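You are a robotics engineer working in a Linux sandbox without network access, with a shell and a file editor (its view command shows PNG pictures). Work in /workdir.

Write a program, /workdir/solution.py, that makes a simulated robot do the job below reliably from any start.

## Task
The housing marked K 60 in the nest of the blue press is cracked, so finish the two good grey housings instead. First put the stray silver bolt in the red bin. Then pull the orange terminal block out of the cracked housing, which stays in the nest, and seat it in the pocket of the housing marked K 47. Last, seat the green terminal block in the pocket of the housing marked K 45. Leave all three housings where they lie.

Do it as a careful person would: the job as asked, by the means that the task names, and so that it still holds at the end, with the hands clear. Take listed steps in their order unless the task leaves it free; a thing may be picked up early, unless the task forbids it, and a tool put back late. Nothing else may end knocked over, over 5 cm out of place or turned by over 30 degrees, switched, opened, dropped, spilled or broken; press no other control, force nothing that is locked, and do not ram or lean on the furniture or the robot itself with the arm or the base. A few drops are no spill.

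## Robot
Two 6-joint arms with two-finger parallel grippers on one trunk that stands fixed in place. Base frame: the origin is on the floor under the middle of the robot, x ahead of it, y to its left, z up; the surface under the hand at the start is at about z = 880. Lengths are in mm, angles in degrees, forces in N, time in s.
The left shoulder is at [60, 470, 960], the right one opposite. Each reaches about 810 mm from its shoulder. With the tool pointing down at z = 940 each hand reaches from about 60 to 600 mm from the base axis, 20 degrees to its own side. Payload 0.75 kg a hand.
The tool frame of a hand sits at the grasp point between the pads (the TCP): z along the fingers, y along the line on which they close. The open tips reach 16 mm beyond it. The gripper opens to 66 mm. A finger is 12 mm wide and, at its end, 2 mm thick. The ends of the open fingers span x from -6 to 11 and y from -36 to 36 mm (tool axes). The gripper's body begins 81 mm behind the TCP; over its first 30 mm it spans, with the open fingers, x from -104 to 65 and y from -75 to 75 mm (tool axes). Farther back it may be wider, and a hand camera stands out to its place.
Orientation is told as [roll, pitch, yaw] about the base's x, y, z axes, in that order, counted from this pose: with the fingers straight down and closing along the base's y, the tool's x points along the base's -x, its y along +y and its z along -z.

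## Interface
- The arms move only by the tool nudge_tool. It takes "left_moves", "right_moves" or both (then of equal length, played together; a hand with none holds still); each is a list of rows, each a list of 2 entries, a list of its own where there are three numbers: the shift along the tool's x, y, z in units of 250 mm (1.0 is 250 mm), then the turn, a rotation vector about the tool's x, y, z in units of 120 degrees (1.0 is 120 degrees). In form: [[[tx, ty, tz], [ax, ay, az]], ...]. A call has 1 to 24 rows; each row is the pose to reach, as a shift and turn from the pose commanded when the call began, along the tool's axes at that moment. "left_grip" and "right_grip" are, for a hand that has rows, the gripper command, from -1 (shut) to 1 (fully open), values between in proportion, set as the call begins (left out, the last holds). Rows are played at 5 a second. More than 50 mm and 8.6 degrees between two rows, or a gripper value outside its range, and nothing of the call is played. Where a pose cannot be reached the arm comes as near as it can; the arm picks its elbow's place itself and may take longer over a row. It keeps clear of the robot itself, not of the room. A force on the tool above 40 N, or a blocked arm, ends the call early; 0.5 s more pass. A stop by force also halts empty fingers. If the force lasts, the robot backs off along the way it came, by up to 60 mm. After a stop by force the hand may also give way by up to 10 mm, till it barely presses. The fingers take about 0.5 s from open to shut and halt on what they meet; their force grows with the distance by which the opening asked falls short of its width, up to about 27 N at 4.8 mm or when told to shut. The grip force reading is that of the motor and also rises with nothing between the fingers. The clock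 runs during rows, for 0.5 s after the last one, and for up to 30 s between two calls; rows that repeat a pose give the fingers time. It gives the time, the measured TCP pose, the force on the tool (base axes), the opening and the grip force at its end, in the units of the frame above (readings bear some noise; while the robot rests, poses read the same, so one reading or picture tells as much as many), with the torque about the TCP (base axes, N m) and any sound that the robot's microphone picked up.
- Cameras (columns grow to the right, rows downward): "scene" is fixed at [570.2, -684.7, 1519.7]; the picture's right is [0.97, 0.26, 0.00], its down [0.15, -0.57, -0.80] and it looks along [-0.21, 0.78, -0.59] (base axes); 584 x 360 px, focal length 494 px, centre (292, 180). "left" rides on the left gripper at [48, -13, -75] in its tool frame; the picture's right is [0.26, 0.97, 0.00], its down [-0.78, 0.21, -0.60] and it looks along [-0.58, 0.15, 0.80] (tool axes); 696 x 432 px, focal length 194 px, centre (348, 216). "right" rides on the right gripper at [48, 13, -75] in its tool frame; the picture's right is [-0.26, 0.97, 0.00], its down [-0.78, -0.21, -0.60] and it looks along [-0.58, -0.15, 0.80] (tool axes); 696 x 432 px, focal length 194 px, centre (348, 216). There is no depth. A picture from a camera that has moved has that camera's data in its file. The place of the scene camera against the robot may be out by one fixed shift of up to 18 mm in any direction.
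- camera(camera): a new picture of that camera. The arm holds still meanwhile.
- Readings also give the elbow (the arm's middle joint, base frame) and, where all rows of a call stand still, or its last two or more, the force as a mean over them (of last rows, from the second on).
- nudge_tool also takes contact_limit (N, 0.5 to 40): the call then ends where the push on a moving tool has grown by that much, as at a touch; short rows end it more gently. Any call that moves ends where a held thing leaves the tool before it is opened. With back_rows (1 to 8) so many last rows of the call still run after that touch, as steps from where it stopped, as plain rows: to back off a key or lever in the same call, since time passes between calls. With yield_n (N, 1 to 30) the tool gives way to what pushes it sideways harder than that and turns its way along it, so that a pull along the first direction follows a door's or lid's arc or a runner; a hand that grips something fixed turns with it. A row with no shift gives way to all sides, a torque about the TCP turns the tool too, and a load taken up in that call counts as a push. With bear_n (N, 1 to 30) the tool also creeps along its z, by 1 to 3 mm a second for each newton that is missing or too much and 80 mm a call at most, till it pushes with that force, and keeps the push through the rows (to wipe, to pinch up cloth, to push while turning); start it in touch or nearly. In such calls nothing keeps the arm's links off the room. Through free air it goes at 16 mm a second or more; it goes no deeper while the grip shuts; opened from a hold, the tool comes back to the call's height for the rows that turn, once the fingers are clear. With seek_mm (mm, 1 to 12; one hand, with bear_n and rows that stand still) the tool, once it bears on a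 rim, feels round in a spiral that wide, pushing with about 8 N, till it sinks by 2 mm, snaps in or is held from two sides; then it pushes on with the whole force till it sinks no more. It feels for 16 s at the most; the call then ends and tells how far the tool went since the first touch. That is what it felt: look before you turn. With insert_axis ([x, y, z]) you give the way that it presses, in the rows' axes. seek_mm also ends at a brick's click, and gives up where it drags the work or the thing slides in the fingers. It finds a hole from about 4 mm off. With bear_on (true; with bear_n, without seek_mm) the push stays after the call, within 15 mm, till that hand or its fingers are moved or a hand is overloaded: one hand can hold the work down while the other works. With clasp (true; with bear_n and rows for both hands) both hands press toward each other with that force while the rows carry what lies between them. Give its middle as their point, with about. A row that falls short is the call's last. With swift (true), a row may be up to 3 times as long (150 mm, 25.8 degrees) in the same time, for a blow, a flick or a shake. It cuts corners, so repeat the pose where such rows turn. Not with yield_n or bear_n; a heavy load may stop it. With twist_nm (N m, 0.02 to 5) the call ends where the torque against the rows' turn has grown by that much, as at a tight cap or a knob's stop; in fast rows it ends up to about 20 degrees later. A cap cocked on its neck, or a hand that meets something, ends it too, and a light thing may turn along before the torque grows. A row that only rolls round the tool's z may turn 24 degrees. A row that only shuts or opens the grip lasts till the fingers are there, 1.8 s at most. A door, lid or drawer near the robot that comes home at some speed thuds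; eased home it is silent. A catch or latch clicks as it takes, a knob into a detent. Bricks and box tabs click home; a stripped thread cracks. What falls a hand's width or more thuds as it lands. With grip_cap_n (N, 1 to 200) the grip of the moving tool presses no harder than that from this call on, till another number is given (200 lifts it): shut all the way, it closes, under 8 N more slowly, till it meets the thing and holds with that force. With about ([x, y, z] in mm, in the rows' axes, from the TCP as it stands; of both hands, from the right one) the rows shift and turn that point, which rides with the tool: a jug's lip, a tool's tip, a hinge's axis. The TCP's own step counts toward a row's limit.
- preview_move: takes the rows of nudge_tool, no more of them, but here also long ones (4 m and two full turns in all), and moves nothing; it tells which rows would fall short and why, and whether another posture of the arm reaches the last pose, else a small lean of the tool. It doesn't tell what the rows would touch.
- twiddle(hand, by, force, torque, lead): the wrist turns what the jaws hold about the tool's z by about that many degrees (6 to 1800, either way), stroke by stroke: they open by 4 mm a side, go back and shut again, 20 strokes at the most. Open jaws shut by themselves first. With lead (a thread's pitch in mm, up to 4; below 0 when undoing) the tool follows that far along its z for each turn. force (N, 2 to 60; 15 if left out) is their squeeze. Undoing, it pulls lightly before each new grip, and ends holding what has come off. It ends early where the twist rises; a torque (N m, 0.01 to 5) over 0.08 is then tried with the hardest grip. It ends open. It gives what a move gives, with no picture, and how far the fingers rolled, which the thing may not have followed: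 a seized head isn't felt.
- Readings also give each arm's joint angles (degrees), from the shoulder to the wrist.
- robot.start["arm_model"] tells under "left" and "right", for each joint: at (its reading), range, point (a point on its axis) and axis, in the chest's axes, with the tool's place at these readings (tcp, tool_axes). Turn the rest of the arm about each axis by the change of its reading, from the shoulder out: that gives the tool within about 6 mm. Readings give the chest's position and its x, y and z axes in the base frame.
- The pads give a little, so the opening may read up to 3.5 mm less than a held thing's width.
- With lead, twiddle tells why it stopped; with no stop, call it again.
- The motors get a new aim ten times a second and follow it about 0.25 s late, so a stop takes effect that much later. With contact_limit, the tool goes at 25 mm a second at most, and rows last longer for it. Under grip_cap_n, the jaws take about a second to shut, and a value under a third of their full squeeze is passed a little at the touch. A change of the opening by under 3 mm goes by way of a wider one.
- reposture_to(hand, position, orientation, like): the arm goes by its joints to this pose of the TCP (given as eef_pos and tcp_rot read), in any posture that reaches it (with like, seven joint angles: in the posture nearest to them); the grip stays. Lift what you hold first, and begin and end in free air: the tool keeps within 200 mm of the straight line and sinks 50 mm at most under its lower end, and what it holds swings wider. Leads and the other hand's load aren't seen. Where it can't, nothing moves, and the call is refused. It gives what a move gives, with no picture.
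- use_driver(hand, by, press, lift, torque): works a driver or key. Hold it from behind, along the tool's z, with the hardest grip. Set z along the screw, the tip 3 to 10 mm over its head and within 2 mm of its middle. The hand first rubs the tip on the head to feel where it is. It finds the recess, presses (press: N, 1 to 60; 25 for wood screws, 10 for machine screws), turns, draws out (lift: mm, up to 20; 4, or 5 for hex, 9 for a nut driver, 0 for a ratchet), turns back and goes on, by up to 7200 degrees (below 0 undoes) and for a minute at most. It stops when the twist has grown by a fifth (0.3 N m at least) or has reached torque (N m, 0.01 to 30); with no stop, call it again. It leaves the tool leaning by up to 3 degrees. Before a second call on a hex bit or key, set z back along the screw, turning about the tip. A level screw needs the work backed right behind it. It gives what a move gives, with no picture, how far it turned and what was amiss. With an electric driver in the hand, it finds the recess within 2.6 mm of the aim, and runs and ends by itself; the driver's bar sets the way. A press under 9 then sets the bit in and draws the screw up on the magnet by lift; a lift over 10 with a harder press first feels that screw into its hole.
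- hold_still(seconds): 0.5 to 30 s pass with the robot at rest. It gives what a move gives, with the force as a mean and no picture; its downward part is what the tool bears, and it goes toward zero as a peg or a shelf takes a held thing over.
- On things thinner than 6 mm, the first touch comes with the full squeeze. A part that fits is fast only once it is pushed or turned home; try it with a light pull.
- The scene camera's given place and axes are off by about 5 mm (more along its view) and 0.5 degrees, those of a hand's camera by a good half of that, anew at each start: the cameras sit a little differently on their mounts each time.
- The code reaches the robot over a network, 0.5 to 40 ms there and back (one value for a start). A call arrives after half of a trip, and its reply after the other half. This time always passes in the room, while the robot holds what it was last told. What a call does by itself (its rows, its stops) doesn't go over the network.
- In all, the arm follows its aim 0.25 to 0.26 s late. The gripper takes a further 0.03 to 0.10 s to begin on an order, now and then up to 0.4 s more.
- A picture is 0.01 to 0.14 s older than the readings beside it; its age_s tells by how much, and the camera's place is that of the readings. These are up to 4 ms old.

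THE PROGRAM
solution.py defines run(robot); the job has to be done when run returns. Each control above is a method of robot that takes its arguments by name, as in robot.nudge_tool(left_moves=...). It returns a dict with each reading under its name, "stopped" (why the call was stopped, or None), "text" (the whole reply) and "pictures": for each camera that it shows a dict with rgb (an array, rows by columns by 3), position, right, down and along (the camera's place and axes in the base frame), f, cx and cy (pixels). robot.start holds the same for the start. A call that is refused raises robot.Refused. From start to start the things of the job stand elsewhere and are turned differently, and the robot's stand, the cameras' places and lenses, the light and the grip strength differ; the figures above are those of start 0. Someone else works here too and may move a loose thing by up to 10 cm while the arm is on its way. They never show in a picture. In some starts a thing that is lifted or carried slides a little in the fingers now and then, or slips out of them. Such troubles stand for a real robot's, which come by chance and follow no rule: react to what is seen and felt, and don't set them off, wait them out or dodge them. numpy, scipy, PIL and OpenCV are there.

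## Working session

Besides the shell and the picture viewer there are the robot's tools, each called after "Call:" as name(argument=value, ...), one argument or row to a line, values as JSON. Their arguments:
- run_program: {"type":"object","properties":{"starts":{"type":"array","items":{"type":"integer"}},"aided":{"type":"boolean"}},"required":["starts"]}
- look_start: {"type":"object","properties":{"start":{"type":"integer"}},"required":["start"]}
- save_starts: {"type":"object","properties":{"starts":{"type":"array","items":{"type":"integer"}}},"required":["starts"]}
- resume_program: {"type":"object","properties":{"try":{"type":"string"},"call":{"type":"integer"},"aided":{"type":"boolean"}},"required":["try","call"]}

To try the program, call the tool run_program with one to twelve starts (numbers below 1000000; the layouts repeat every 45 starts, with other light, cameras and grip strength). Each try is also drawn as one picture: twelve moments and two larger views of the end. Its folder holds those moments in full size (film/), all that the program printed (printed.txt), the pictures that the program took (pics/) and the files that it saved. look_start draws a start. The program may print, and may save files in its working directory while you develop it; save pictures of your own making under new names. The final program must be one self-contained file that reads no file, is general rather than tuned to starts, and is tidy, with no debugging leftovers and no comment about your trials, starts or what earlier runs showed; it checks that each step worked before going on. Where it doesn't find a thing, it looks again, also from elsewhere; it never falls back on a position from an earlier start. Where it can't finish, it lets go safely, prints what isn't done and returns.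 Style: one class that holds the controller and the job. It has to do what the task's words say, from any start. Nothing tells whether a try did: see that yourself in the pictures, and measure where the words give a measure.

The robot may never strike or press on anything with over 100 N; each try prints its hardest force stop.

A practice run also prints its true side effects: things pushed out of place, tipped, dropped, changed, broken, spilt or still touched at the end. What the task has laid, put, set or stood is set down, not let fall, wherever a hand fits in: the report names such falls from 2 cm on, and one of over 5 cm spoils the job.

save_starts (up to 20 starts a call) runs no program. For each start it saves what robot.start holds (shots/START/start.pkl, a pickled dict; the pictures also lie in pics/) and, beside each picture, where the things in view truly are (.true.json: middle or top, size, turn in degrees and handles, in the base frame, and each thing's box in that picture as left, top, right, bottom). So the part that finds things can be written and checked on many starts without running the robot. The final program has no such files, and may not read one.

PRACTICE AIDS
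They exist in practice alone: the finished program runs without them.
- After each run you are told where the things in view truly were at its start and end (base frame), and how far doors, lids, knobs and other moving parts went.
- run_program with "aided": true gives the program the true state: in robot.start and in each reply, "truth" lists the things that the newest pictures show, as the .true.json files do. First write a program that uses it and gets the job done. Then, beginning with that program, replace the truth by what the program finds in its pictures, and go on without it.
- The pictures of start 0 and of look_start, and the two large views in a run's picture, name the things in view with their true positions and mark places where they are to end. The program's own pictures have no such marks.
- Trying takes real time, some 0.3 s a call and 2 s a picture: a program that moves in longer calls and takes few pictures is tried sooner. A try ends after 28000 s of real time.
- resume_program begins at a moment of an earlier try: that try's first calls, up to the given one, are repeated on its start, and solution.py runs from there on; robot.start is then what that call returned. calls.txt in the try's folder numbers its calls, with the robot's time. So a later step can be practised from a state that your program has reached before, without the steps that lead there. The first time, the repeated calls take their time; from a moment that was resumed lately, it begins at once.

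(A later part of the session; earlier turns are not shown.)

```bash
cd /workdir; cat dev/p4.py
```

```text
# --------------------------------------------------------------------------------------- job

class Job:
    """The controller and the job. A step that meets a setback is taken up again."""

    HOVER = 95.0       # height from which a hand comes down on a thing
    PATIENCE = 500.0   # seconds for one step

    def __init__(self, robot):
        self.robot, self.state = robot, robot.start
        self.setbacks = (RuntimeError, ValueError, cv2.error, robot.Refused)
        chest = np.array(robot.start["chest position"])
        self.shoulder = {hand: chest + robot.start["arm_model"][hand]["point"][1] for hand in HANDS}
        self.mount = {hand: self.find_mount(hand) for hand in HANDS}

        # The pose each arm was last told, and how far its joints stay behind their aims.
        self.aim, self.aim_known, self.play = {}, {}, dict.fromkeys(HANDS, JOINT_PLAY)
        for hand in HANDS:
            self.guess_aim(hand)

        # How far the joints are from their readings, and the covariance of that estimate.
        self.offsets = {hand: np.zeros(6) for hand in HANDS}
        self.doubt = {hand: np.diag(OFFSET_SPREAD ** 2) for hand in HANDS}

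        self.hand = None                 # the working hand; the other one is parked
        self.held = None                 # what it holds, with its pose in the tool's frame
        self.things = {}                 # the poses of all other things
        self.bin_trail = [np.zeros(3)]   # the shifts of the bin from its place, one for each slide

    # ------------------------------------------------------------------------------- moving

    def reading(self, hand):
        axes = Rotation.from_euler("xyz", self.state[hand + "_tcp_rot"], degrees=True).as_matrix()
        return pose(self.state[hand + "_eef_pos"], axes @ FINGERS_DOWN)

    def joints(self, hand):
        return arm_joints(self.shoulder[hand], self.reading(hand))

    def tool(self):
        """The working hand's pose: its reading, corrected by what its camera has shown."""
        return arm_tool(self.shoulder[self.hand], self.joints(self.hand) + self.offsets[self.hand])

    def opening(self):
        return self.state[self.hand + "_opening"]

    def guess_aim(self, hand):
        """Guesses the pose that an arm was last told; its next free move puts the guess right."""
        joints = self.joints(hand)
        aim = joints - joint_lag(joints, self.play[hand], 0)
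        self.aim[hand], self.aim_known[hand] = arm_tool(self.shoulder[hand], aim), False

    def send(self, aims, retries=3, **options):
        """Plays poses. A stop is a setback, unless the readings show it to be a false alarm."""
        hand, rows, stride = self.hand, [], 30 if self.held else 48
        for aim in aims:
            rows += list(line_between(rows[-1] if rows else self.aim[hand], aim, stride, 8.4))
        while rows:
            steps = inverse(self.aim[hand]) @ rows[:24]
            moves = [[(step[:3, 3] / 250).tolist(), (turn_of(step[:3, :3]) / 120).tolist()]
                     for step in steps]
            self.state = self.robot.nudge_tool(**{hand + "_moves": moves}, **options)
            stopped, push = self.state["stopped"], self.state[hand + "_contact_force"]
            self.aim[hand] = self.aim[hand] @ steps[-1]
            if "out of reach" in self.state["text"]:
                stopped = f"{hand} hand: out of reach"
            if stopped:
                self.state = self.robot.hold_still(seconds=1.0)
                self.guess_aim(hand)
            self.check_hold()
            mere_friction = self.joints(hand)[2] < STRETCHED and push[2] < 15
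            if not stopped:
                rows = rows[24:]
            elif retries and (mere_friction or "left the tool" in stopped):
                retries -= 1
                gaps = [sum(gap_between(self.aim[hand], row)) for row in rows[:24]]
                rows = rows[np.argmin(gaps):]
            else:
                raise RuntimeError(stopped)

    def check_hold(self):
        if self.held and self.held.name != "bin" and self.opening() < 0.4 * self.held.width - 2:
            name, self.held = self.held.name, None
            self.things[name] = level(*self.tool()[:2, 3], BENCH + 10)
            raise RuntimeError(f"{name}: slipped out of the fingers")

    def grip(self, opening, rows=2):
        order = min(1, 2 * opening / FULL_OPENING - 1)
        self.send([self.aim[self.hand]] * rows, **{self.hand + "_grip": order})

    def follow(self, path, free=True):
        """Plays a path of poses, leading each joint by its play, which free moves teach it."""
        hand, shoulder = self.hand, self.shoulder[self.hand]
        joints = arm_joints(shoulder, np.array(path)) - self.offsets[hand]
        joints = np.vstack([self.joints(hand), joints])
        way = np.clip(np.diff(joints, axis=0) * len(path) / 0.1, -1, 1)
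        lag = joint_lag(joints, self.play[hand], np.vstack([way[0], way]))
        aims = arm_tool(shoulder, joints - lag)
        self.send([*aims, aims[-1]])
        miss = self.joints(hand) - joints[-1]
        if free and self.aim_known[hand]:
            lesson = np.clip(miss, -0.8, 0.8) * (0.2 + np.outer((0.1, -0.1), way[-1]))
            self.play[hand] = np.clip(self.play[hand] + lesson, JOINT_PLAY - 1.8, JOINT_PLAY + 1.8)
        elif free:
            self.aim[hand] = arm_tool(shoulder, joints[-1] - lag[-1] + miss)
            self.aim_known[hand] = True

    def move(self, goal, step=15):
        self.follow(line_between(self.tool(), goal, step))

    def press(self, goal):
        """A slow move that may end in contact."""
        self.follow(line_between(self.tool(), goal, 4), free=False)

    def sink(self, depth):
        """Lowers the hand, or leans on what it touches, by turning the shoulder alone."""
        hand, shoulder = self.hand, self.shoulder[self.hand]
        aim = arm_joints(shoulder, self.aim[hand])
        aim[1] = max(aim[1], self.joints(hand)[1] - self.play[hand][0, 1])
        turn = np.degrees(depth / np.linalg.norm(self.tool()[:2, 3] - shoulder[:2])) * np.eye(6)[1]
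        self.send(arm_tool(shoulder, np.linspace(aim, aim + turn, 4)))

    def above(self, hand, tools, height, straight=25):
        """Poses on the way out from tool poses: straight up at first, then also back."""
        shift = height * UP - 0.8 * max(0, height - straight) * tools[..., :3, 2] * (1, 1, 0)
        wrist = tools[..., :3, 3] - HAND_LENGTH * tools[..., :3, 2] - self.shoulder[hand]
        before, after = np.linalg.norm([wrist + 20 * UP, wrist + shift], axis=-1, keepdims=True)
        overreach = np.maximum(after - np.maximum(before, EASY_REACH), 0)
        return shifted(tools, shift - 1.2 * overreach * unit((wrist + shift) * (1, 1, 0)))

    def rise(self, height):
        heights = np.linspace(0, height, 2 + int(height / 15))[1:]
        self.follow([self.above(self.hand, self.tool(), each) for each in heights])

    def route(self, goal, cruise, straight):
        """Poses that lead out from here up to a cruising height, across, and down to the goal."""
        hand, points, legs = self.hand, self.body(), []
        for end, rising in ((self.tool(), straight), (goal, 25)):
            lift = max(0, cruise - apply(end, points)[:, 2].min())
            legs.append([self.above(hand, end, height, rising)
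                         for height in np.linspace(0, lift, 1 + int(np.ceil(lift / 20)))])
        up, down = legs
        across = swing_between(self.shoulder[hand], up[-1], down[-1])
        return np.array([self.tool(), *up[straight >= 0:], *across, *down[::-1]])

    def travel(self, goal):
        """Goes to a pose in free air by the lowest way that keeps clear of everything."""
        options = []
        for straight, cruise in product((25, -15), range(35 if self.held else 105, 230, 20)):
            way = self.route(goal, BENCH + cruise, straight)
            places = apply(way, self.body())
            gaps = self.clearance(places).min(axis=1)
            leaving, arriving = (gaps[end] + np.abs(places - places[end]).max(axis=(1, 2)) / 5
                                 for end in (0, -1))
            shortfall = np.max(np.minimum(30, np.minimum(leaving, arriving) - 4) - gaps)
            room = joint_room(arm_joints(self.shoulder[self.hand], way))
            if room.min() > min(0, room[0], room[-1]) - 2 and (shortfall < 5 or gaps.min() > 4):
                options.append((shortfall + cruise / 50, way))
                if shortfall <= 0:
                    break
        if not options:
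            raise RuntimeError("no free way")
        self.follow(min(options, key=lambda option: option[0])[1][1:])

    def park(self):
        if self.hand:
            if self.tool()[2, 3] < BENCH + 80:
                self.rise(40)
            self.travel(pointing(self.shoulder[self.hand] + (250, 0, 150), 0, 0))
            self.hand = None

    def work_with(self, hand):
        if hand != self.hand:
            self.park()
            self.hand = hand

    # ----------------------------------------------------------------------------- planning

    def body(self):
        """Points on the working hand and on what it holds, in the tool's frame."""
        points = hand_points(self.hand, self.opening())
        return np.vstack([points, self.load()]) if self.held else points

    def load(self):
        return apply(self.held.pose, lattice(*SOLIDS[self.held.name][-1], 14))

    def clearance(self, points, skip=()):
        """How far points are from the bench and from the things on it."""
        gaps = np.full(points.shape[:-1], 999.0) if "bench" in skip else points[..., 2] - BENCH
        for name, frame in self.things.items():
            if name not in skip:
                gaps = np.minimum(gaps, distance_from(points, frame, SOLIDS[name]))
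        return gaps

    def inland(self, places):
        """How far places are from the bench's edge."""
        return -distance_from(places, self.things["press"], [BENCH_SHADOW])

    def nearer_hand(self, place, lead=0):
        """The hand whose shoulder is nearer to a place; the working hand has a lead."""
        return min(HANDS, key=lambda hand: np.linalg.norm(place - self.shoulder[hand])
                   - lead * (hand == self.hand))

    def strain(self, hand, tools, openings, skip=()):
        """What speaks against each tool pose and its way out: joint limits and lack of room."""
        stages = np.array([self.above(hand, tools, height) for height in (0, 20, 55, self.HOVER)])
        joints = arm_joints(self.shoulder[hand], stages)
        spare = joint_room(joints).min(axis=0)
        possible = (spare > 0) & (np.ptp(joints, axis=0).max(axis=1) < 90)
        costs = 3 * np.maximum(1 - spare / 12, 0) ** 2 + stretch_costs(joints[1])
        costs[~possible] = np.inf
        openings = np.broadcast_to(openings, costs.shape)
        for opening in np.unique(openings[possible]):
            chosen = possible & (openings == opening)
            points = hand_points(hand, opening)
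            behind_tips = FINGERTIP[2] - points[:, 2]
            places = apply(stages[:, chosen], points)
            gaps = np.minimum(self.clearance(places, (*skip, "bench")),
                              np.where(behind_tips > 20, places[..., 2] - BENCH, 99))
            room = (gaps / np.minimum(2 + behind_tips / 10, 13)).min(axis=(0, 2))
            costs[chosen] += np.where(room > 0.1, 4 * np.maximum(1.5 - room, 0) ** 2, np.inf)
        return costs

    def ranked_grasps(self, name, grasps, sequel, skip):
        """Hands and grips for a thing, cheapest first; sequel gives the costs of what follows."""
        options = []
        for hand in HANDS:
            tools = self.things[name] @ grasps.poses
            costs = grasps.costs + self.strain(hand, tools, grasps.openings, skip)
            possible = np.isfinite(costs)
            if possible.any():
                costs[possible] += sequel(hand, grasps.poses[possible])
            if hand == self.hand:
                costs -= 0.7 * np.exp(-np.abs(tools - self.tool())[:, :3, :3].max(axis=(1, 2)))
            options += [SimpleNamespace(hand=hand, pose=grasps.poses[i], opening=grasps.openings[i],
                                        cost=costs[i]) for i in np.argsort(costs)[:25]]
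        return sorted(options, key=lambda option: option.cost)

    def seating_costs(self, hand, grasps, housing, skip=()):
        """What speaks against seating a block that is gripped so, without changing the grip."""
        tools = self.things[housing] @ SEATED @ grasps
        tips, eyes = apply(grasps, TIP_CORNERS), (grasps @ self.mount[hand])[:, :3, 3]
        fitting = (tips[..., 2].min(axis=1) > 1) & (eyes[:, 2] > 48) & (grasps[:, 2, 2] < -0.68)
        costs = np.full(len(grasps), np.inf)
        if fitting.any():
            openings = np.where(np.abs(grasps[fitting, 0, 1]) > 0.7, 43, 33)
            costs[fitting] = self.strain(hand, tools[fitting], openings, (housing, *skip))
        side_shows = np.clip((np.abs(eyes) - BLOCK_HALF)[:, :2].max(axis=1) / 15, 0, 1)
        return costs + np.maximum(75 - eyes[:, 2], 0) / 15 + 0.8 * (1 - side_shows)

    def viewpoints(self, place, count, spread):
        """The nearer hand, and poses from which its camera sees a place from different sides."""
        hand = self.nearer_hand(place, 40)
        heading, tilt = combinations(range(0, 360, 15), (0, 15, 30, 45, -15, -30, -45))
        tools = self.above(hand, pointing(place, heading, tilt), max(60, BENCH + 115 - place[2]))
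        joints = arm_joints(self.shoulder[hand], tools)
        gaps = self.clearance(apply(tools, hand_points(hand, FULL_OPENING))).min(axis=1)
        eyes = (tools @ self.mount[hand])[:, :3, 3]
        hidden = self.clearance(np.linspace(eyes, place, 40)[:-8], ["bench"]).min(axis=0) < 4
        effort = np.abs(tilt) / 20 + np.abs(joints[:, 5]) / 120 + 2 * stretch_costs(joints)
        costs = np.where((joint_room(joints) > 0) & (gaps > 22), effort + 10 * hidden, np.inf)
        chosen = []
        while len(chosen) < count and np.isfinite(costs.min()):
            chosen.append(costs.argmin())
            costs[np.linalg.norm(eyes - eyes[chosen[-1]], axis=1) < spread] = np.inf
        return hand, tools[chosen]

    # ------------------------------------------------------------------------------- seeing

    def find_mount(self, hand):
        """Where the camera truly sits on the hand, from the fingers' outline in its picture."""
        picture = self.robot.start["pictures"][hand]
        view = make_view(picture, inverse(self.reading(hand)) @ camera_pose(picture))
        view.rgb = np.minimum(view.rgb, 120)
        edges, slack = finger_edges(self.state[hand + "_opening"]), (3, 3, 3, 0.3, 0.3, 0.3)
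        fits = [fit_edges(view, level(x, y, 0), edges, (12, 8, 5, 3, 2, 2), slack, expected=pose())
                for x, y in ((0, 0), (3, 3), (3, -3), (-3, 3), (-3, -3))]
        return inverse(max(fits, key=lambda fit: fit.marks).pose) @ view.camera
< truncated lines 280-657 >
...14)
        self.rise(self.HOVER - 15)

    def set_down(self, shoulder):
        """Puts what the hand holds on a free part of the bench, within easy reach of a shoulder."""
        hand, tool = self.hand, self.tool()
        spots = combinations(range(270, 640, 25), range(-450, 451, 25), [BENCH + 10]).T
        gaps = np.minimum(self.clearance(spots, ["bench"]), self.inland(spots) - 15)
        way, reach = np.linalg.norm([spots - tool[:3, 3], spots - shoulder], axis=2)
        spot_costs = way / 150 + np.maximum(75 - gaps, 0) / 12 + np.maximum(reach - 470, 0) / 40
        tilt_costs = set_down_costs(self.held.pose)
        spot, heading, tilt = np.int32(combinations(np.flatnonzero(gaps > 40), range(0, 360, 15),
                                                    np.argsort(tilt_costs)[:3]))
        tools = pointing(spots[spot], heading, SET_DOWN_TILTS[tilt])
        tools = lowered_onto(tools, self.load(), BENCH)
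        joints = arm_joints(self.shoulder[hand], tools)
        effort = np.abs(joints - arm_joints(self.shoulder[hand], tool)).max(axis=1) / 150
        costs = spot_costs[spot] + tilt_costs[tilt] + effort
        costs[joint_room(joints) <= 5] = np.inf
        likely = np.argsort(costs)[:600]
        costs = costs[likely] + self.strain(hand, tools[likely], self.opening() + 14)
        if np.isinf(costs.min()):
            raise RuntimeError("no free place on the bench")
        goal = tools[likely[costs.argmin()]]
        self.travel(self.above(hand, goal, 40))
        self.lay_down(goal)

    # ------------------------------------------------------------------------------ the bin

    def place_in_bin(self):
        """The tool's pose for laying what it holds on the bin's floor."""
        sideways = (0, 20, -20, 40, -40)
        x, y, heading, tilt = combinations(sideways, sideways, range(0, 360, 30),
                                           range(-30, 46, 15))
        tools = self.things["bin"] @ pointing(np.c_[x, y, 0 * x], heading, tilt)
        tools = lowered_onto(tools, self.load(), BENCH + BIN_FLOOR + 2)
        heights = (tools @ self.held.pose)[:, 2, 3] - BENCH
        turning = np.abs(tools - self.tool())[:, :3, :3].max(axis=(1, 2))
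        costs = (self.strain(self.hand, tools, self.opening() + 14) + (x * x + y * y) / 1000
                 + heights / 6 + turning)
        if np.isinf(costs.min()):
            raise RuntimeError("the bin is out of reach")
        return tools[costs.argmin()]

    def lay_bolt_in_bin(self):
        for _ in range(3):
            before, goal = self.things["bin"], self.place_in_bin()
            self.travel(self.above(self.hand, goal, self.HOVER + 15))
            seen = self.see_bin(self.look())
            if not seen and (frame := find_bin(self.look_at_scene())) is not None:
                self.things["bin"] = frame
            if gap_between(before, self.things["bin"])[0] < 25:
                break
        goal = self.place_in_bin()
        self.travel(self.above(self.hand, goal, self.HOVER))
        self.lay_down(goal)
        view, lie = self.look(), bolt_lie(self.things["bolt"])
        lie, shine = refine_bolt([view], lie, np.array([10, 10, 3, 15, 10]))
        if shine > 0.4:
            self.things["bolt"] = bolt_pose(lie)
        if not self.see_bin(view) and shine <= 0.4:
            raise RuntimeError("neither the bolt nor the bin is in sight")

    def free_slides(self, shifts, margin):
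        """The shifts by which the bin can slide without nearing a thing or the bench's edge."""
        frame = self.things["bin"]
        free = self.inland(frame[:3, 3] + shifts) >= min(70, self.inland(frame[:3, 3]))
        stages = np.linspace(0, shifts, 8)[:, :, None]
        for name in self.things.keys() - {"bin"}:
            points = np.vstack([lattice(*box, 20) for box in SOLIDS[name]])
            points = apply(self.things[name], points)
            points = points[points[:, 2] < BENCH + BIN_HEIGHT]
            if len(points) and not self.is_binned(name):
                gaps = distance_from(points - stages, frame, [BIN_SHADOW]).min(axis=2)
                free &= gaps.min(axis=0) >= np.minimum(margin, gaps[0] - 1.5)
        return shifts[free]

    def crowding(self, name, grasp, shifts):
        """How much the bin would be in the way of a grip after each of several shifts."""
        way = np.array([self.above(grasp.hand, self.things[name] @ grasp.pose, height)
                        for height in (0, 25, 55)])
        points = apply(way, hand_points(grasp.hand, grasp.opening)).reshape(-1, 3)
        points = points[points[:, 2] < BENCH + BIN_HEIGHT + 25]
        gaps = distance_from(points - shifts[:, None], self.things["bin"], [BIN_BOX]).min(axis=1)
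        return np.where(gaps > 3, (np.maximum(24 - gaps, 0) / 7) ** 2, np.inf)

    def make_room(self, name, grasps, hindered):
        """Slides the bin out of the way of a grip, if that is much better than the hindered one."""
        present = hindered.cost + self.crowding(name, hindered, np.zeros((1, 3)))[0] / 2
        if present < grasps[0].cost + 4 or self.is_binned(name):
            return False
        heading, distance = combinations(range(0, 360, 15), (25, 45, 65, 90, 120))
        shifts = self.free_slides(about("z", heading)[:, :, 0] * distance[:, None], 18)
        costs = np.min([each.cost + self.crowding(name, each, shifts) for each in grasps], axis=0)
        costs += np.linalg.norm([shifts, self.bin_trail[-1] + shifts], axis=2).sum(axis=0) / 150
        helps = costs.min(initial=np.inf) + 3 < present
        if helps:
            self.slide_bin(shifts[costs.argmin()])
        return helps

    def slide_bin(self, shift):
        def sequel(hand, grasps):
            return self.strain(hand, shifted(self.things["bin"], shift) @ grasps, 40, ["bin"])

        self.pick("bin", bin_grasps, sequel, self.see_bin, ())
        start = self.tool()
        try:
            self.move(shifted(start, shift + 3 * UP), 8)
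        finally:
            self.bin_trail.append(self.bin_trail[-1] + (self.tool() - start)[:3, 3] * (1, 1, 0))
            self.release(30)
        self.rise(60)
        self.see_bin(self.look())

    def return_bin(self):
        """Slides the bin back to its place, or else as far back along its trail as it can go."""
        errors = combinations(range(-24, 25, 6), range(-24, 25, 6), [0]).T
        for stop, place in enumerate(self.bin_trail):
            back = place - self.bin_trail[-1]
            if np.linalg.norm(back) < 20:
                break
            shifts = self.free_slides(back + errors, 8)
            misses = np.linalg.norm(shifts - back, axis=1)
            if misses.min(initial=np.inf) < np.linalg.norm(back) - 15:
                self.slide_bin(shifts[misses.argmin()])
                del self.bin_trail[max(stop, 1):-1]
                break
        return np.linalg.norm(self.bin_trail[-1]) < 40

    # ---------------------------------------------------------------------------- inserting

    def misfit(self, housing, reach=0):
        """Measures the held block's shift and turn from its seat, in the housing's axes."""
        before, view = self.things[housing], self.look()
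        seen = [self.see_held_block(view), self.see_housing(view, housing, reach)]
        if not (all(seen) if reach else any(seen)):
            raise RuntimeError(f"{housing}: block and pocket are not both in sight")
        if level_gap(before, self.things[housing]) > 20:
            raise RuntimeError(f"{housing}: not where it was")
        misfit = twist_between(SEATED, inverse(self.things[housing]) @ self.tool() @ self.held.pose)
        if np.linalg.norm(misfit[3:]) > 12:
            raise RuntimeError(f"{housing}: the block is turned against the pocket")
        return misfit

    def depth_in(self, housing):
        """How far the highest corner of the held block's underside is below the pocket's rim."""
        return -apply(nudged(SEATED, self.misfit(housing)), BLOCK_CORNERS[::2])[:, 2].max()

    def over_seat(self, housing, height, aside=(0, 0)):
        """The tool's pose that holds the block at a height over its seat."""
        return self.things[housing] @ shifted(SEATED, (*aside, height)) @ inverse(self.held.pose)

    def sighting_pose(self, housing):
        """A pose over a housing from which the fingers and the held block hide little of it."""
        hand, sideways = self.hand, (0, 20, -20, 40, -40, 60, -60)
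        shifts = combinations(sideways, sideways, [0]).T
        tools = shifted(self.above(hand, self.over_seat(housing, 0), 55), shifts)
        view = make_view(self.robot.start["pictures"][hand], self.mount[hand])
        view.blind = silhouette(view, finger_solids(pose(), self.opening()) + [self.load()], 6)
        shown = [min(len(visible_edges(view, frame, HOUSING_EDGES)[0]), 200)
                 for frame in inverse(tools) @ self.things[housing]]
        gaps = self.clearance(apply(tools, self.body())).min(axis=1)
        joints = arm_joints(self.shoulder[hand], tools)
        merits = shown - np.linalg.norm(shifts, axis=1) - 30 * stretch_costs(joints)
        possible = (joint_room(joints) > 0) & (gaps >= min(20, gaps[0]))
        return tools[np.where(possible, merits, -np.inf).argmax()]

    def enter_pocket(self, housing, aside):
        """Lines the block up just over the rim and lowers it; tells whether it went in."""
        for _ in range(4):
            self.move(self.over_seat(housing, POCKET_DEPTH + 4, aside), 6)
            misfit = self.misfit(housing)
            if np.abs(misfit[:2] - aside).max() < 0.8 and np.abs(misfit[3:]).max() < 2.5:
                break
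        self.press(self.over_seat(housing, POCKET_DEPTH - 3.5, aside))
        if self.depth_in(housing) < 1.2:
            return False
        self.press(self.over_seat(housing, POCKET_DEPTH - 7, aside))
        return self.depth_in(housing) > 3.5

    def insert(self, housing):
        """Brings the held block into a pocket, presses it home and lets go."""
        self.travel(self.sighting_pose(housing))
        self.misfit(housing, 130)
        self.travel(self.over_seat(housing, 28))
        self.misfit(housing)
        if not any(self.enter_pocket(housing, aside) for aside in FEELING_PATTERN):
            raise RuntimeError(f"{housing}: the block does not enter the pocket")
        self.press(self.over_seat(housing, 1))
        unloaded = self.aim[self.hand]
        for _ in range(3):
            self.sink(3)
            if self.misfit(housing)[2] < 1.2:
                break
        self.send([unloaded])
        self.release(6)
        self.move(raised(self.tool(), 20), 7)
        self.rise(30)

    # -------------------------------------------------------------------------------- steps

    def bin_bolt(self):
        if not self.held:
            self.things["bolt"] = self.find_stray_bolt()
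            if not self.is_binned("bolt"):
                self.pick("bolt", bolt_grasps, lambda hand, grasps: 0, self.see_bolt, ("bolt",))
                self.rise(self.HOVER)
        if self.held:
            self.lay_bolt_in_bin()
        if self.is_binned("bolt"):
            del self.things["bolt"]
        return "bolt" not in self.things

    def pull_orange(self):
        if self.held or gap_between(self.things["orange"], self.things[NEST] @ SEATED)[0] > 5:
            return True
        for view in self.look_into(NEST, 3):
            if self.see_nest(view):
                self.see_bin(view)
                break
        self.pick_block("orange", "K 47", in_nest=True)
        start, nest = self.tool(), self.things[NEST]
        self.move(raised(start, 18), 4)
        view = self.look()
        self.see_held_block(view)
        stayed, lifted = (fit_edges(view, frame, NEST_EDGES, (4, 3, 2, 2), [1.5] * 6).count
                          for frame in (nest, self.tool() @ inverse(start) @ nest))
        if lifted > stayed + 15:
            self.lay_down(start)
            raise RuntimeError("the cracked housing came up with the block")
        self.rise(16)
        return True

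    def seat(self, colour, housing):
        """Takes a block one stage nearer to its seat, and tells whether it is seated."""
        if not self.held and self.sits_in(colour, housing):
            return True
        if not self.held and colour == "orange" and self.sits_in(colour, NEST):
            self.pull_orange()
        if not self.held:
            self.find_loose_block(colour)
            self.pick_block(colour, housing)
            self.rise(30)
            self.see_held_block(self.look())
        self.held.tries += 1
        in_vain = self.held.tries > 3
        if in_vain or self.seating_costs(self.hand, inverse(self.held.pose)[None], housing)[0] > 9:
            self.set_down(self.shoulder[self.nearer_hand(self.things[housing][:3, 3])])
            views = self.look_into(housing, 3)
            if in_vain and not any(self.see_housing(view, housing, 130) for view in views):
                raise RuntimeError(f"{housing} is not to be seen")
            return False
        self.insert(housing)
        return self.is_seated(self.look(), colour, housing)

    def clear_hands(self):
        if self.held:
            self.set_down(self.shoulder[self.hand])
        self.park()
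        return True

    def attempt(self, step, tries):
        """Takes a step up again and again till it has worked, or its tries or time are spent."""
        deadline = self.state["time_s"] + self.PATIENCE
        while tries and self.state["time_s"] < deadline:
            tries -= 1
            try:
                if step():
                    return True
            except self.setbacks as setback:
                print("Setback:", setback)
                with suppress(*self.setbacks):
                    if self.hand and self.tool()[2, 3] < BENCH + 110:
                        self.rise(35)
        return False

    def run(self):
        steps = [("finding the things on the bench", self.survey, 2),
                 ("putting the bolt in the red bin", self.bin_bolt, 14),
                 ("pulling the orange block out of K 60", self.pull_orange, 8),
                 ("seating the orange block in K 47", lambda: self.seat("orange", "K 47"), 20),
                 ("seating the green block in K 45", lambda: self.seat("green", "K 45"), 20)]
        undone = [name for name, _, _ in steps]
        for name, step, tries in steps:
            if undone == [name]:
                self.attempt(self.return_bin, 3)
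            if not self.attempt(step, tries):
                break
            undone.remove(name)
        if self.held:
            self.attempt(self.clear_hands, 3)
        if not self.attempt(self.return_bin, 3):
            undone.append("sliding the bin back")
        if not self.attempt(self.clear_hands, 3):
            undone.append("clearing the hands")
        print("Not done: " + "; ".join(undone) if undone else "The job is done.")


def run(robot):
    Job(robot).run()
```

```bash
cd /workdir; sed -n 278,660p dev/p4.py
```

```text
                for x, y in ((0, 0), (3, 3), (3, -3), (-3, 3), (-3, -3))]
        return inverse(max(fits, key=lambda fit: fit.marks).pose) @ view.camera

    def look(self):
        picture = self.robot.camera(camera=self.hand)["pictures"][self.hand]
        view = make_view(picture, self.tool() @ self.mount[self.hand])
        view.blind = silhouette(view, finger_solids(self.tool(), self.opening()), 3)
        return view

    def look_at_scene(self):
        picture = self.robot.camera(camera="scene")["pictures"]["scene"]
        return make_view(picture, camera_pose(picture))

    def look_around(self, place, count, spread=60):
        """Views of a place from up to count sides, each taken only when it is asked for."""
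        hand, tools = self.viewpoints(place, count, spread)
        for tool in tools:
            self.work_with(hand)
            self.travel(tool)
            if self.opening() < 45:
                self.grip(FULL_OPENING)
            yield self.look()

    def look_into(self, housing, count):
        """Views of a housing; the one in the nest is looked at from in front of the press."""
        return self.look_around(apply(self.things[housing], (0, -60 * (housing == NEST), 0)), count)

    def level_on(self, view, frame, height, noise, top=np.eye(3)):
        """Learns the joints' offsets from a thing that lies flat at a known height.

        Corrects the view's camera, and gives the thing's corrected pose.
        """
        hand, before = self.hand, self.tool()
        postures = self.joints(hand) + self.offsets[hand] + np.eye(7, 6, -1)
        frames = arm_tool(self.shoulder[hand], postures) @ inverse(before) @ frame
        miss, *others = np.c_[frames[:, 2, 3] - height, np.degrees(frames[:, :2, :3] @ top[2])]
        effect = np.transpose(others - miss)
        doubt = self.doubt[hand] + np.diag((OFFSET_SPREAD / 25) ** 2)
        scatter = effect @ doubt @ effect.T + np.diag((0.5, 0.16, 0.16)) * noise ** 2
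        gain = doubt @ effect.T @ inverse(scatter)
        self.offsets[hand] = self.offsets[hand] - gain @ miss
        self.doubt[hand] = doubt - gain @ effect @ doubt
        change = self.tool() @ inverse(before)
        view.camera = change @ view.camera
        return change @ frame

    def spot_housing(self, view, near, reach):
        """The pose of a loose housing within reach mm of where it was, or None."""
        grey = hiding(view, view.blind | coloured(view))
        flat = level(*near[:2, 3], BENCH + RIM_HEIGHT, yaw_of(near))
        fit = fit_edges(grey, near, HOUSING_EDGES, (5, 3, 2, 2), (3, 3, 1.2, 0.3, 0.3, 1),
                        expected=flat)
        if (fit.share < 0.65 or fit.marks < 12) and reach:
            guesses = [near] + housing_guesses(view, near[:2, 3] - reach, near[:2, 3] + reach, 3)
            fit = max((fit_housing(grey, guess) for guess in guesses),
                      key=lambda fit: min(fit.marks, 60) - gap_between(near, fit.pose)[0] / 10)
        in_place = fit.count > 30 and gap_between(near, fit.pose)[0] < 2.5
        if fit.share > 0.55 and (fit.marks > 12 or in_place):
            return self.level_on(view, fit.pose, BENCH + RIM_HEIGHT, max(1, 120 / fit.count) ** 2)
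        return None

    def see_housing(self, view, name, reach):
        frame = self.spot_housing(view, self.things[name], reach)
        if frame is None or read_label(view, frame) not in (name, None):
            return False
        self.things[name] = frame
        return True

    def see_near_housing(self, view, place, radius=200):
        """Updates the housing nearest to a place, if it shows, and gives its name."""
        name = min(HOUSINGS, key=lambda name: np.linalg.norm(self.things[name][:3, 3] - place))
        near = np.linalg.norm(self.things[name][:3, 3] - place) < radius
        return name if near and self.see_housing(view, name, 120) else None

    def see_bin(self, view):
        """Updates the bin's pose where enough of it shows."""
        slack = (10, 10, 0.5, 0.3, 0.3, 3)
        fit = fit_bin(view, self.things["bin"], slack)
        red = np.mean(colour_mask(view, "red") & ~view.blind)
        if not fit.sure and red > 0.04 and (frame := find_bin(view)) is not None:
            fit = fit_bin(view, frame, slack)
        if fit.sure:
            self.things["bin"] = level(*fit.pose[:2, 3], BENCH, yaw_of(fit.pose))
        return fit.sure

    def note_nest(self, frame):
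        self.things.update({"press": frame, NEST: frame, "orange": frame @ SEATED})

    def see_nest(self, view):
        """Updates the press and the cracked housing with the orange block in it."""
        frame, tint = self.things[NEST], TINTS["orange"]
        edges = np.vstack([NEST_EDGES, SEATED_EDGES])
        if view.camera[2, 3] - frame[2, 3] > 55:
            fit = fit_housing(view, frame, edges, tint)
            for blob in colour_blobs(view, "orange", frame[2, 3] + 8)[:3]:
                if fit.share < 0.55 and np.linalg.norm(blob.place - frame[:3, 3]) < 70:
                    guess = level(*blob.place[:2], frame[2, 3], yaw_of(frame))
                    fit = fit_housing(view, guess, edges, tint)
        else:
            guess = slide_onto_edges(view, [frame], edges, 4, tint)
            fit = fit_edges(view, guess, edges, (4, 3, 2, 2), [1.5] * 3 + [0.1] * 3, tint, frame)
        if fit.share < 0.45 or fit.count < 25:
            return False
        noise = max(1, 120 / fit.count)
        self.note_nest(self.level_on(view, fit.pose, BENCH + NEST_RIM_HEIGHT, noise))
        return True

    def resting_blobs(self, view, colour):
        """Patches of a block's colour, each placed on the first surface that its ray comes to."""
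        eye, shares = view.camera[:3, 3], np.linspace(0.2, 1, 41)
        blobs = colour_blobs(view, colour, BENCH + 14)
        for blob in blobs:
            ray = eye + np.outer(shares, blob.place - eye)
            borne = (self.clearance(ray - 15 * UP, (colour, "bin")) < 0) & (ray[:, 2] < BENCH + 75)
            blob.place, blob.width = ray[borne.argmax()], blob.width * shares[borne.argmax()]
        return blobs

    def see_block(self, view, colour, afresh=False):
        """Updates a loose block's pose; afresh, its markings must tell on which side it lies."""
        near = self.things[colour]
        self.see_near_housing(view, near[:3, 3], 110)
        by_bin = silhouette(view, solids_at(self.things["bin"], [BIN_BOX]), 25)
        view = (without_red(view, colour, by_bin) if self.is_binned(colour) else
                hiding(view, view.blind | by_bin & colour_mask(view, "red")))
        fit = fit_block(view, colour, near, (4, 4, 4, 1.5, 1.5, 3))
        if afresh or not fit.sure:
            blobs = [blob for blob in self.resting_blobs(view, colour) if on_bench(blob.place)
                     and 15 < blob.width < 75 and np.linalg.norm(blob.place - near[:3, 3]) < 200]
            if not blobs:
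                return False
            fit = find_block(view, colour, blobs[0])
            if fit.marks < 6 and not afresh:
                fit = match_block(view, colour, blobs[0].mask, near[None], (10, 10, 10, 3, 3, 5), 1)
            if not fit.sure or fit.marks < 6 and afresh:
                self.things[colour] = fit.pose if fit.sure else level(*blobs[0].place)
                return False
        top = upper_side(fit.pose)
        flat = angle_between(fit.pose[:3, :3] @ top[2], UP) < 8
        if flat and self.clearance(np.r_[fit.pose[:2, 3], BENCH + 2], (colour, "bench")) > 8:
            height = BENCH + np.abs(top[2]) @ BLOCK_HALF
            fit.pose = squared(self.level_on(view, fit.pose, height, 3.7, top), UP)
        self.things[colour] = fit.pose
        return True

    def see_held_block(self, view):
        """Measures how the block sits in the fingers, and hides it in the view."""
        tool = self.tool()
        expected = tool @ self.held.pose
        rims = [self.things[name][2, 3] for name in (NEST, *HOUSINGS)
                if level_gap(self.things[name], expected) < 8]
        fit = fit_held_block(view, self.held.name, expected, tool, max(rims, default=0))
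        seen = fit.share > 0.45 and fit.cover > min(0.8, 1.35 - fit.share) and fit.marks > 4
        if seen:
            slid = np.any(np.greater(gap_between(expected, fit.pose), (2, 3)))
            frame = fit.pose if slid else nudged(expected, twist_between(expected, fit.pose) / 2)
            self.held.pose = inverse(tool) @ frame
        view.blind |= silhouette(view, [apply(tool @ self.held.pose, BLOCK_CORNERS)], 3)
        return seen

    def see_bolt(self, view):
        """Checks that the bolt still lies where it did, and corrects its place."""
        lie = bolt_lie(self.things["bolt"])
        self.see_near_housing(view, lie[:3])
        lie, shine = (find_standing_bolt([view], lie[:3], 12) if lie[4] > 80 else
                      refine_bolt([view], lie, np.array([2, 2, 0.2, 1, 1])))
        if shine > 0.3:
            self.things["bolt"] = bolt_pose(lie)
        return shine > 0.3

    def is_seated(self, view, colour, housing):
        if not (self.see_nest(view) if housing == NEST else self.see_housing(view, housing, 120)):
            return False
        seat, slack = self.things[housing], (1, 1, 4, 3, 3, 2)
        fit = fit_edges(view, seat, SEATED_EDGES, (6, 4, 3, 2, 2), slack, TINTS[colour])
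        miss = twist_between(seat, fit.pose)
        return fit.share > 0.55 and np.abs(miss[:3]).max() < 2.2 and np.abs(miss[3:]).max() < 5

    def sits_in(self, colour, housing):
        """Whether a block that was last seen at a housing is seated in it."""
        if level_gap(self.things[colour], self.things[housing]) >= 60:
            return False
        return any(self.is_seated(view, colour, housing) for view in self.look_into(housing, 2))

    def is_binned(self, name):
        return distance_from(self.things[name][:3, 3], self.things["bin"], [BIN_SHADOW]) < -6

    # ------------------------------------------------------------------------------ finding

    def note_layout(self, view):
        """Notes the press, the bin and the green block where they are still unknown."""
        if "press" not in self.things and (frame := find_press(view)) is not None:
            self.note_nest(frame)
        if "bin" not in self.things and (frame := find_bin(view)) is not None:
            self.things["bin"] = frame
        if "green" not in self.things and (place := block_place(view, "green")) is not None:
            self.things["green"] = level(*place)

    def name_housing(self, guess):
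        """Reads the label of a housing that was seen from afar, and gives the guess's error."""
        for view in self.look_around(apply(guess, (25, 0, 0)), 3):
            frame = self.spot_housing(view, guess, 120)
            if frame is not None and (name := read_label(view, frame)):
                self.things[name] = frame
                return frame[:3, 3] - guess[:3, 3]
        return None

    def survey(self):
        """Finds all but the bolt by the scene camera, and what it misses by the hands' cameras."""
        wanted = {"press", "bin", "green", *HOUSINGS}
        first = self.look_at_scene()
        self.note_layout(first)
        for hand in HANDS:
            self.work_with(hand)
        self.park()
        second = self.look_at_scene()
        self.note_layout(second)
        guesses, nest = [], self.things.get(NEST, pose())
        for new in find_housings(first) + find_housings(second):
            if all(gap_between(new, old)[0] > 60 for old in (nest, *guesses)):
                guesses.append(new)
        guesses.sort(key=lambda guess: -guess[1, 3])
        errors = [error for error in map(self.name_housing, guesses)
                  if error is not None and np.linalg.norm(error) < 45]
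        if errors:
            for name in self.things.keys() - set(HOUSINGS):
                self.things[name] = shifted(self.things[name], np.mean(errors, axis=0))
        for place in search_places(self.shoulder["right"]):
            if wanted <= self.things.keys():
                break
            for view in self.look_around(place + 70 * UP, 2):
                self.note_layout(view)
                for guess in find_housings(view):
                    if all(gap_between(guess, frame)[0] > 40 for frame in self.things.values()):
                        self.name_housing(guess)
        if missing := wanted - self.things.keys():
            raise RuntimeError("not found: " + ", ".join(sorted(missing)))
        return True

    def inspect_block(self, colour, place, leads=2):
        """Looks at a place from up to three sides, and goes after a block that shows off it."""
        self.things[colour] = level(*place)
        for earlier, view in enumerate(self.look_around(place, 3, spread=115)):
            seen = self.see_block(view, colour, afresh=True)
            if earlier and not seen:
                seen = self.see_block(view, colour)
            shown = np.r_[self.things[colour][:2, 3], BENCH + 15]
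            self.see_bin(view)
            if leads and np.linalg.norm(shown - place) > 55:
                return self.inspect_block(colour, shown, leads - 1)
            if seen:
                return True
        return False

    def find_loose_block(self, colour):
        """Looks where the block was, then where the scene camera shows it, then everywhere."""
        last = self.things[colour][:3, 3]
        if self.inspect_block(colour, last):
            return
        self.park()
        shown = block_place(self.look_at_scene(), colour)
        places = ([] if shown is None else [shown]) + search_places(last)
        if not any(self.inspect_block(colour, place) for place in places):
            raise RuntimeError(f"the {colour} block is not to be seen")

    def bench_views(self, place):
        """Three views of the bench around a place, brought into line by a housing if one shows."""
        views, anchors = [], []
        for view in self.look_around(place, 3):
            name = self.see_near_housing(view, place)
            self.see_bin(view)
            bench, *press = solids_at(self.things["press"], (BENCH_TOP, *PRESS_BOXES))
            elsewhere = silhouette(view, press, 5) | ~silhouette(view, [bench], 10)
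            views.append(hiding(view, view.blind | elsewhere))
            anchors.append((name, self.things.get(name)))
        for view, (name, frame) in zip(views, anchors):
            if name and gap_between(frame, self.things[name])[0] < 12:
                view.camera = self.things[name] @ inverse(frame) @ view.camera
        return views

    def find_stray_bolt(self):
        """Looks where the bolt was, then round the housings, then all over the bench."""
        places = [self.things[name][:3, 3] for name in ("bolt", *HOUSINGS) if name in self.things]
        for place in places + search_places(places[0]):
            for _ in range(3):
                views = self.bench_views(place)
                lie, shine = find_bolt(views, [self.things[name] for name in HOUSINGS])
                if shine < 0.6 and len(views) > 1:
                    standing, gleam = find_standing_bolt(views, place, 130)
                    if gleam > 0.5:
                        return bolt_pose(standing)
                if lie is None or max(glint(view, lie[None])[0] for view in views) < 0.5:
                    break
                if shine > 0.45 and np.linalg.norm(lie[:2] - place[:2]) < 75:
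                    return bolt_pose(lie)
                place = lie[:3]
        raise RuntimeError("the bolt is not to be seen")

    # ----------------------------------------------------------- picking up and setting down

    def pick(self, name, grasps_for, sequel, see, skip):
        """Plans a grip, steers into it by the camera, and closes the fingers."""
        for _ in range(5):
            grasps = grasps_for(self.things[name])
            grasp = self.ranked_grasps(name, grasps, sequel, skip)[0]
            if name != "bin":
                unhindered = self.ranked_grasps(name, grasps, sequel, (*skip, "bin"))
                if self.make_room(name, unhindered, grasp):
                    continue
            if np.isinf(grasp.cost):
                raise RuntimeError(f"{name}: no hand can get a grip")
            self.work_with(grasp.hand)
            hover = self.above(self.hand, self.things[name] @ grasp.pose, self.HOVER - 15)
            if np.all(np.less(gap_between(self.tool(), hover), (35, 14))):
                break
            self.travel(hover)
            self.track(name, see, (30 if name == "bin" else 60, 180))
        else:
            raise RuntimeError(f"{name}: no settled plan for a grip")
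        self.grip(grasp.opening)
        for height in (50, 25, 10, 0, 0, 0):
            goal = self.above(self.hand, self.things[name] @ grasp.pose, height)
            self.move(goal, 15 if height else 5)
            self.track(name, see, (12, 20), close=height < 30 or name == "bin")
            if gap_between(self.tool(), self.things[name] @ grasp.pose)[0] < 1.6:
                break
        self.grip(0, rows=4)
        if self.opening() < (0.3 if name == "bin" else 5):
            self.grip(grasp.opening)
            raise RuntimeError(f"{name}: the fingers closed on nothing")
        self.held = SimpleNamespace(name=name, pose=inverse(self.tool()) @ self.things.pop(name),
                                    width=self.opening(), tries=0)

    def track(self, name, see, tolerance, close=False):
        """Looks for a thing again on the way to it; from close by it need not show clearly."""
        before, view = self.things[name], self.look()
        seen = see(view)
        distance, angle = gap_between(before, self.things[name])
        if distance > tolerance[0] or (angle > tolerance[1] if seen else not close):
            raise RuntimeError(f"{name}: not where it was")
        if not seen:
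            self.things[name] = before
        if name != "bin":
            self.see_bin(view)

    def pick_block(self, colour, housing, in_nest=False):
        """Grips a block so that it can be seated, or else so that it can be stood upright."""
        def sequel(hand, grasps):
            return np.minimum(self.seating_costs(hand, grasps, housing, [colour]),
                              4 + set_down_costs(inverse(grasps)).min(axis=1))

        lodged = level_gap(self.things[colour], self.things[NEST]) < 20
        skip = (colour, NEST) if lodged else (colour,)
        if in_nest:
            self.pick(colour, lambda block: block_grasps(block, (0, 4, -4), 8.5), sequel,
                      self.see_nest, skip)
        else:
            self.pick(colour, lambda block: block_grasps(block, (0, 10, -10, 22, -22), 9), sequel,
                      lambda view: self.see_block(view, colour), skip)
            centred = shifted(self.held.pose, (0, -self.held.pose[1, 3], 0))
            self.held.pose = squared(centred, (0, 1, 0))

    def release(self, spare):
        """Lets go. Fingertips that are caught in a gap are eased out of it with a slack grip."""
        held, self.held, width = self.held, None, self.opening()
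        self.things[held.name] = self.tool() @ held.pose
        for _ in range(4):
            self.grip(width + spare, rows=3)
            if self.opening() > width + 4.5:
                return
            self.grip(width + 1)
            self.press(raised(self.tool(), 4))
        raise RuntimeError(f"{held.name}: the fingers do not come free")

    def lay_down(self, goal):
        self.move(self.above(self.hand, goal, 25))
        self.move(raised(goal, 8), 8)
        self.press(raised(goal, -1))
        if gap_between(self.tool(), goal)[0] > 15:
            raise RuntimeError(f"{self.held.name}: the hand did not get down to its place")
        self.release(14)
        self.rise(self.HOVER - 15)

    def set_down(self, shoulder):
```

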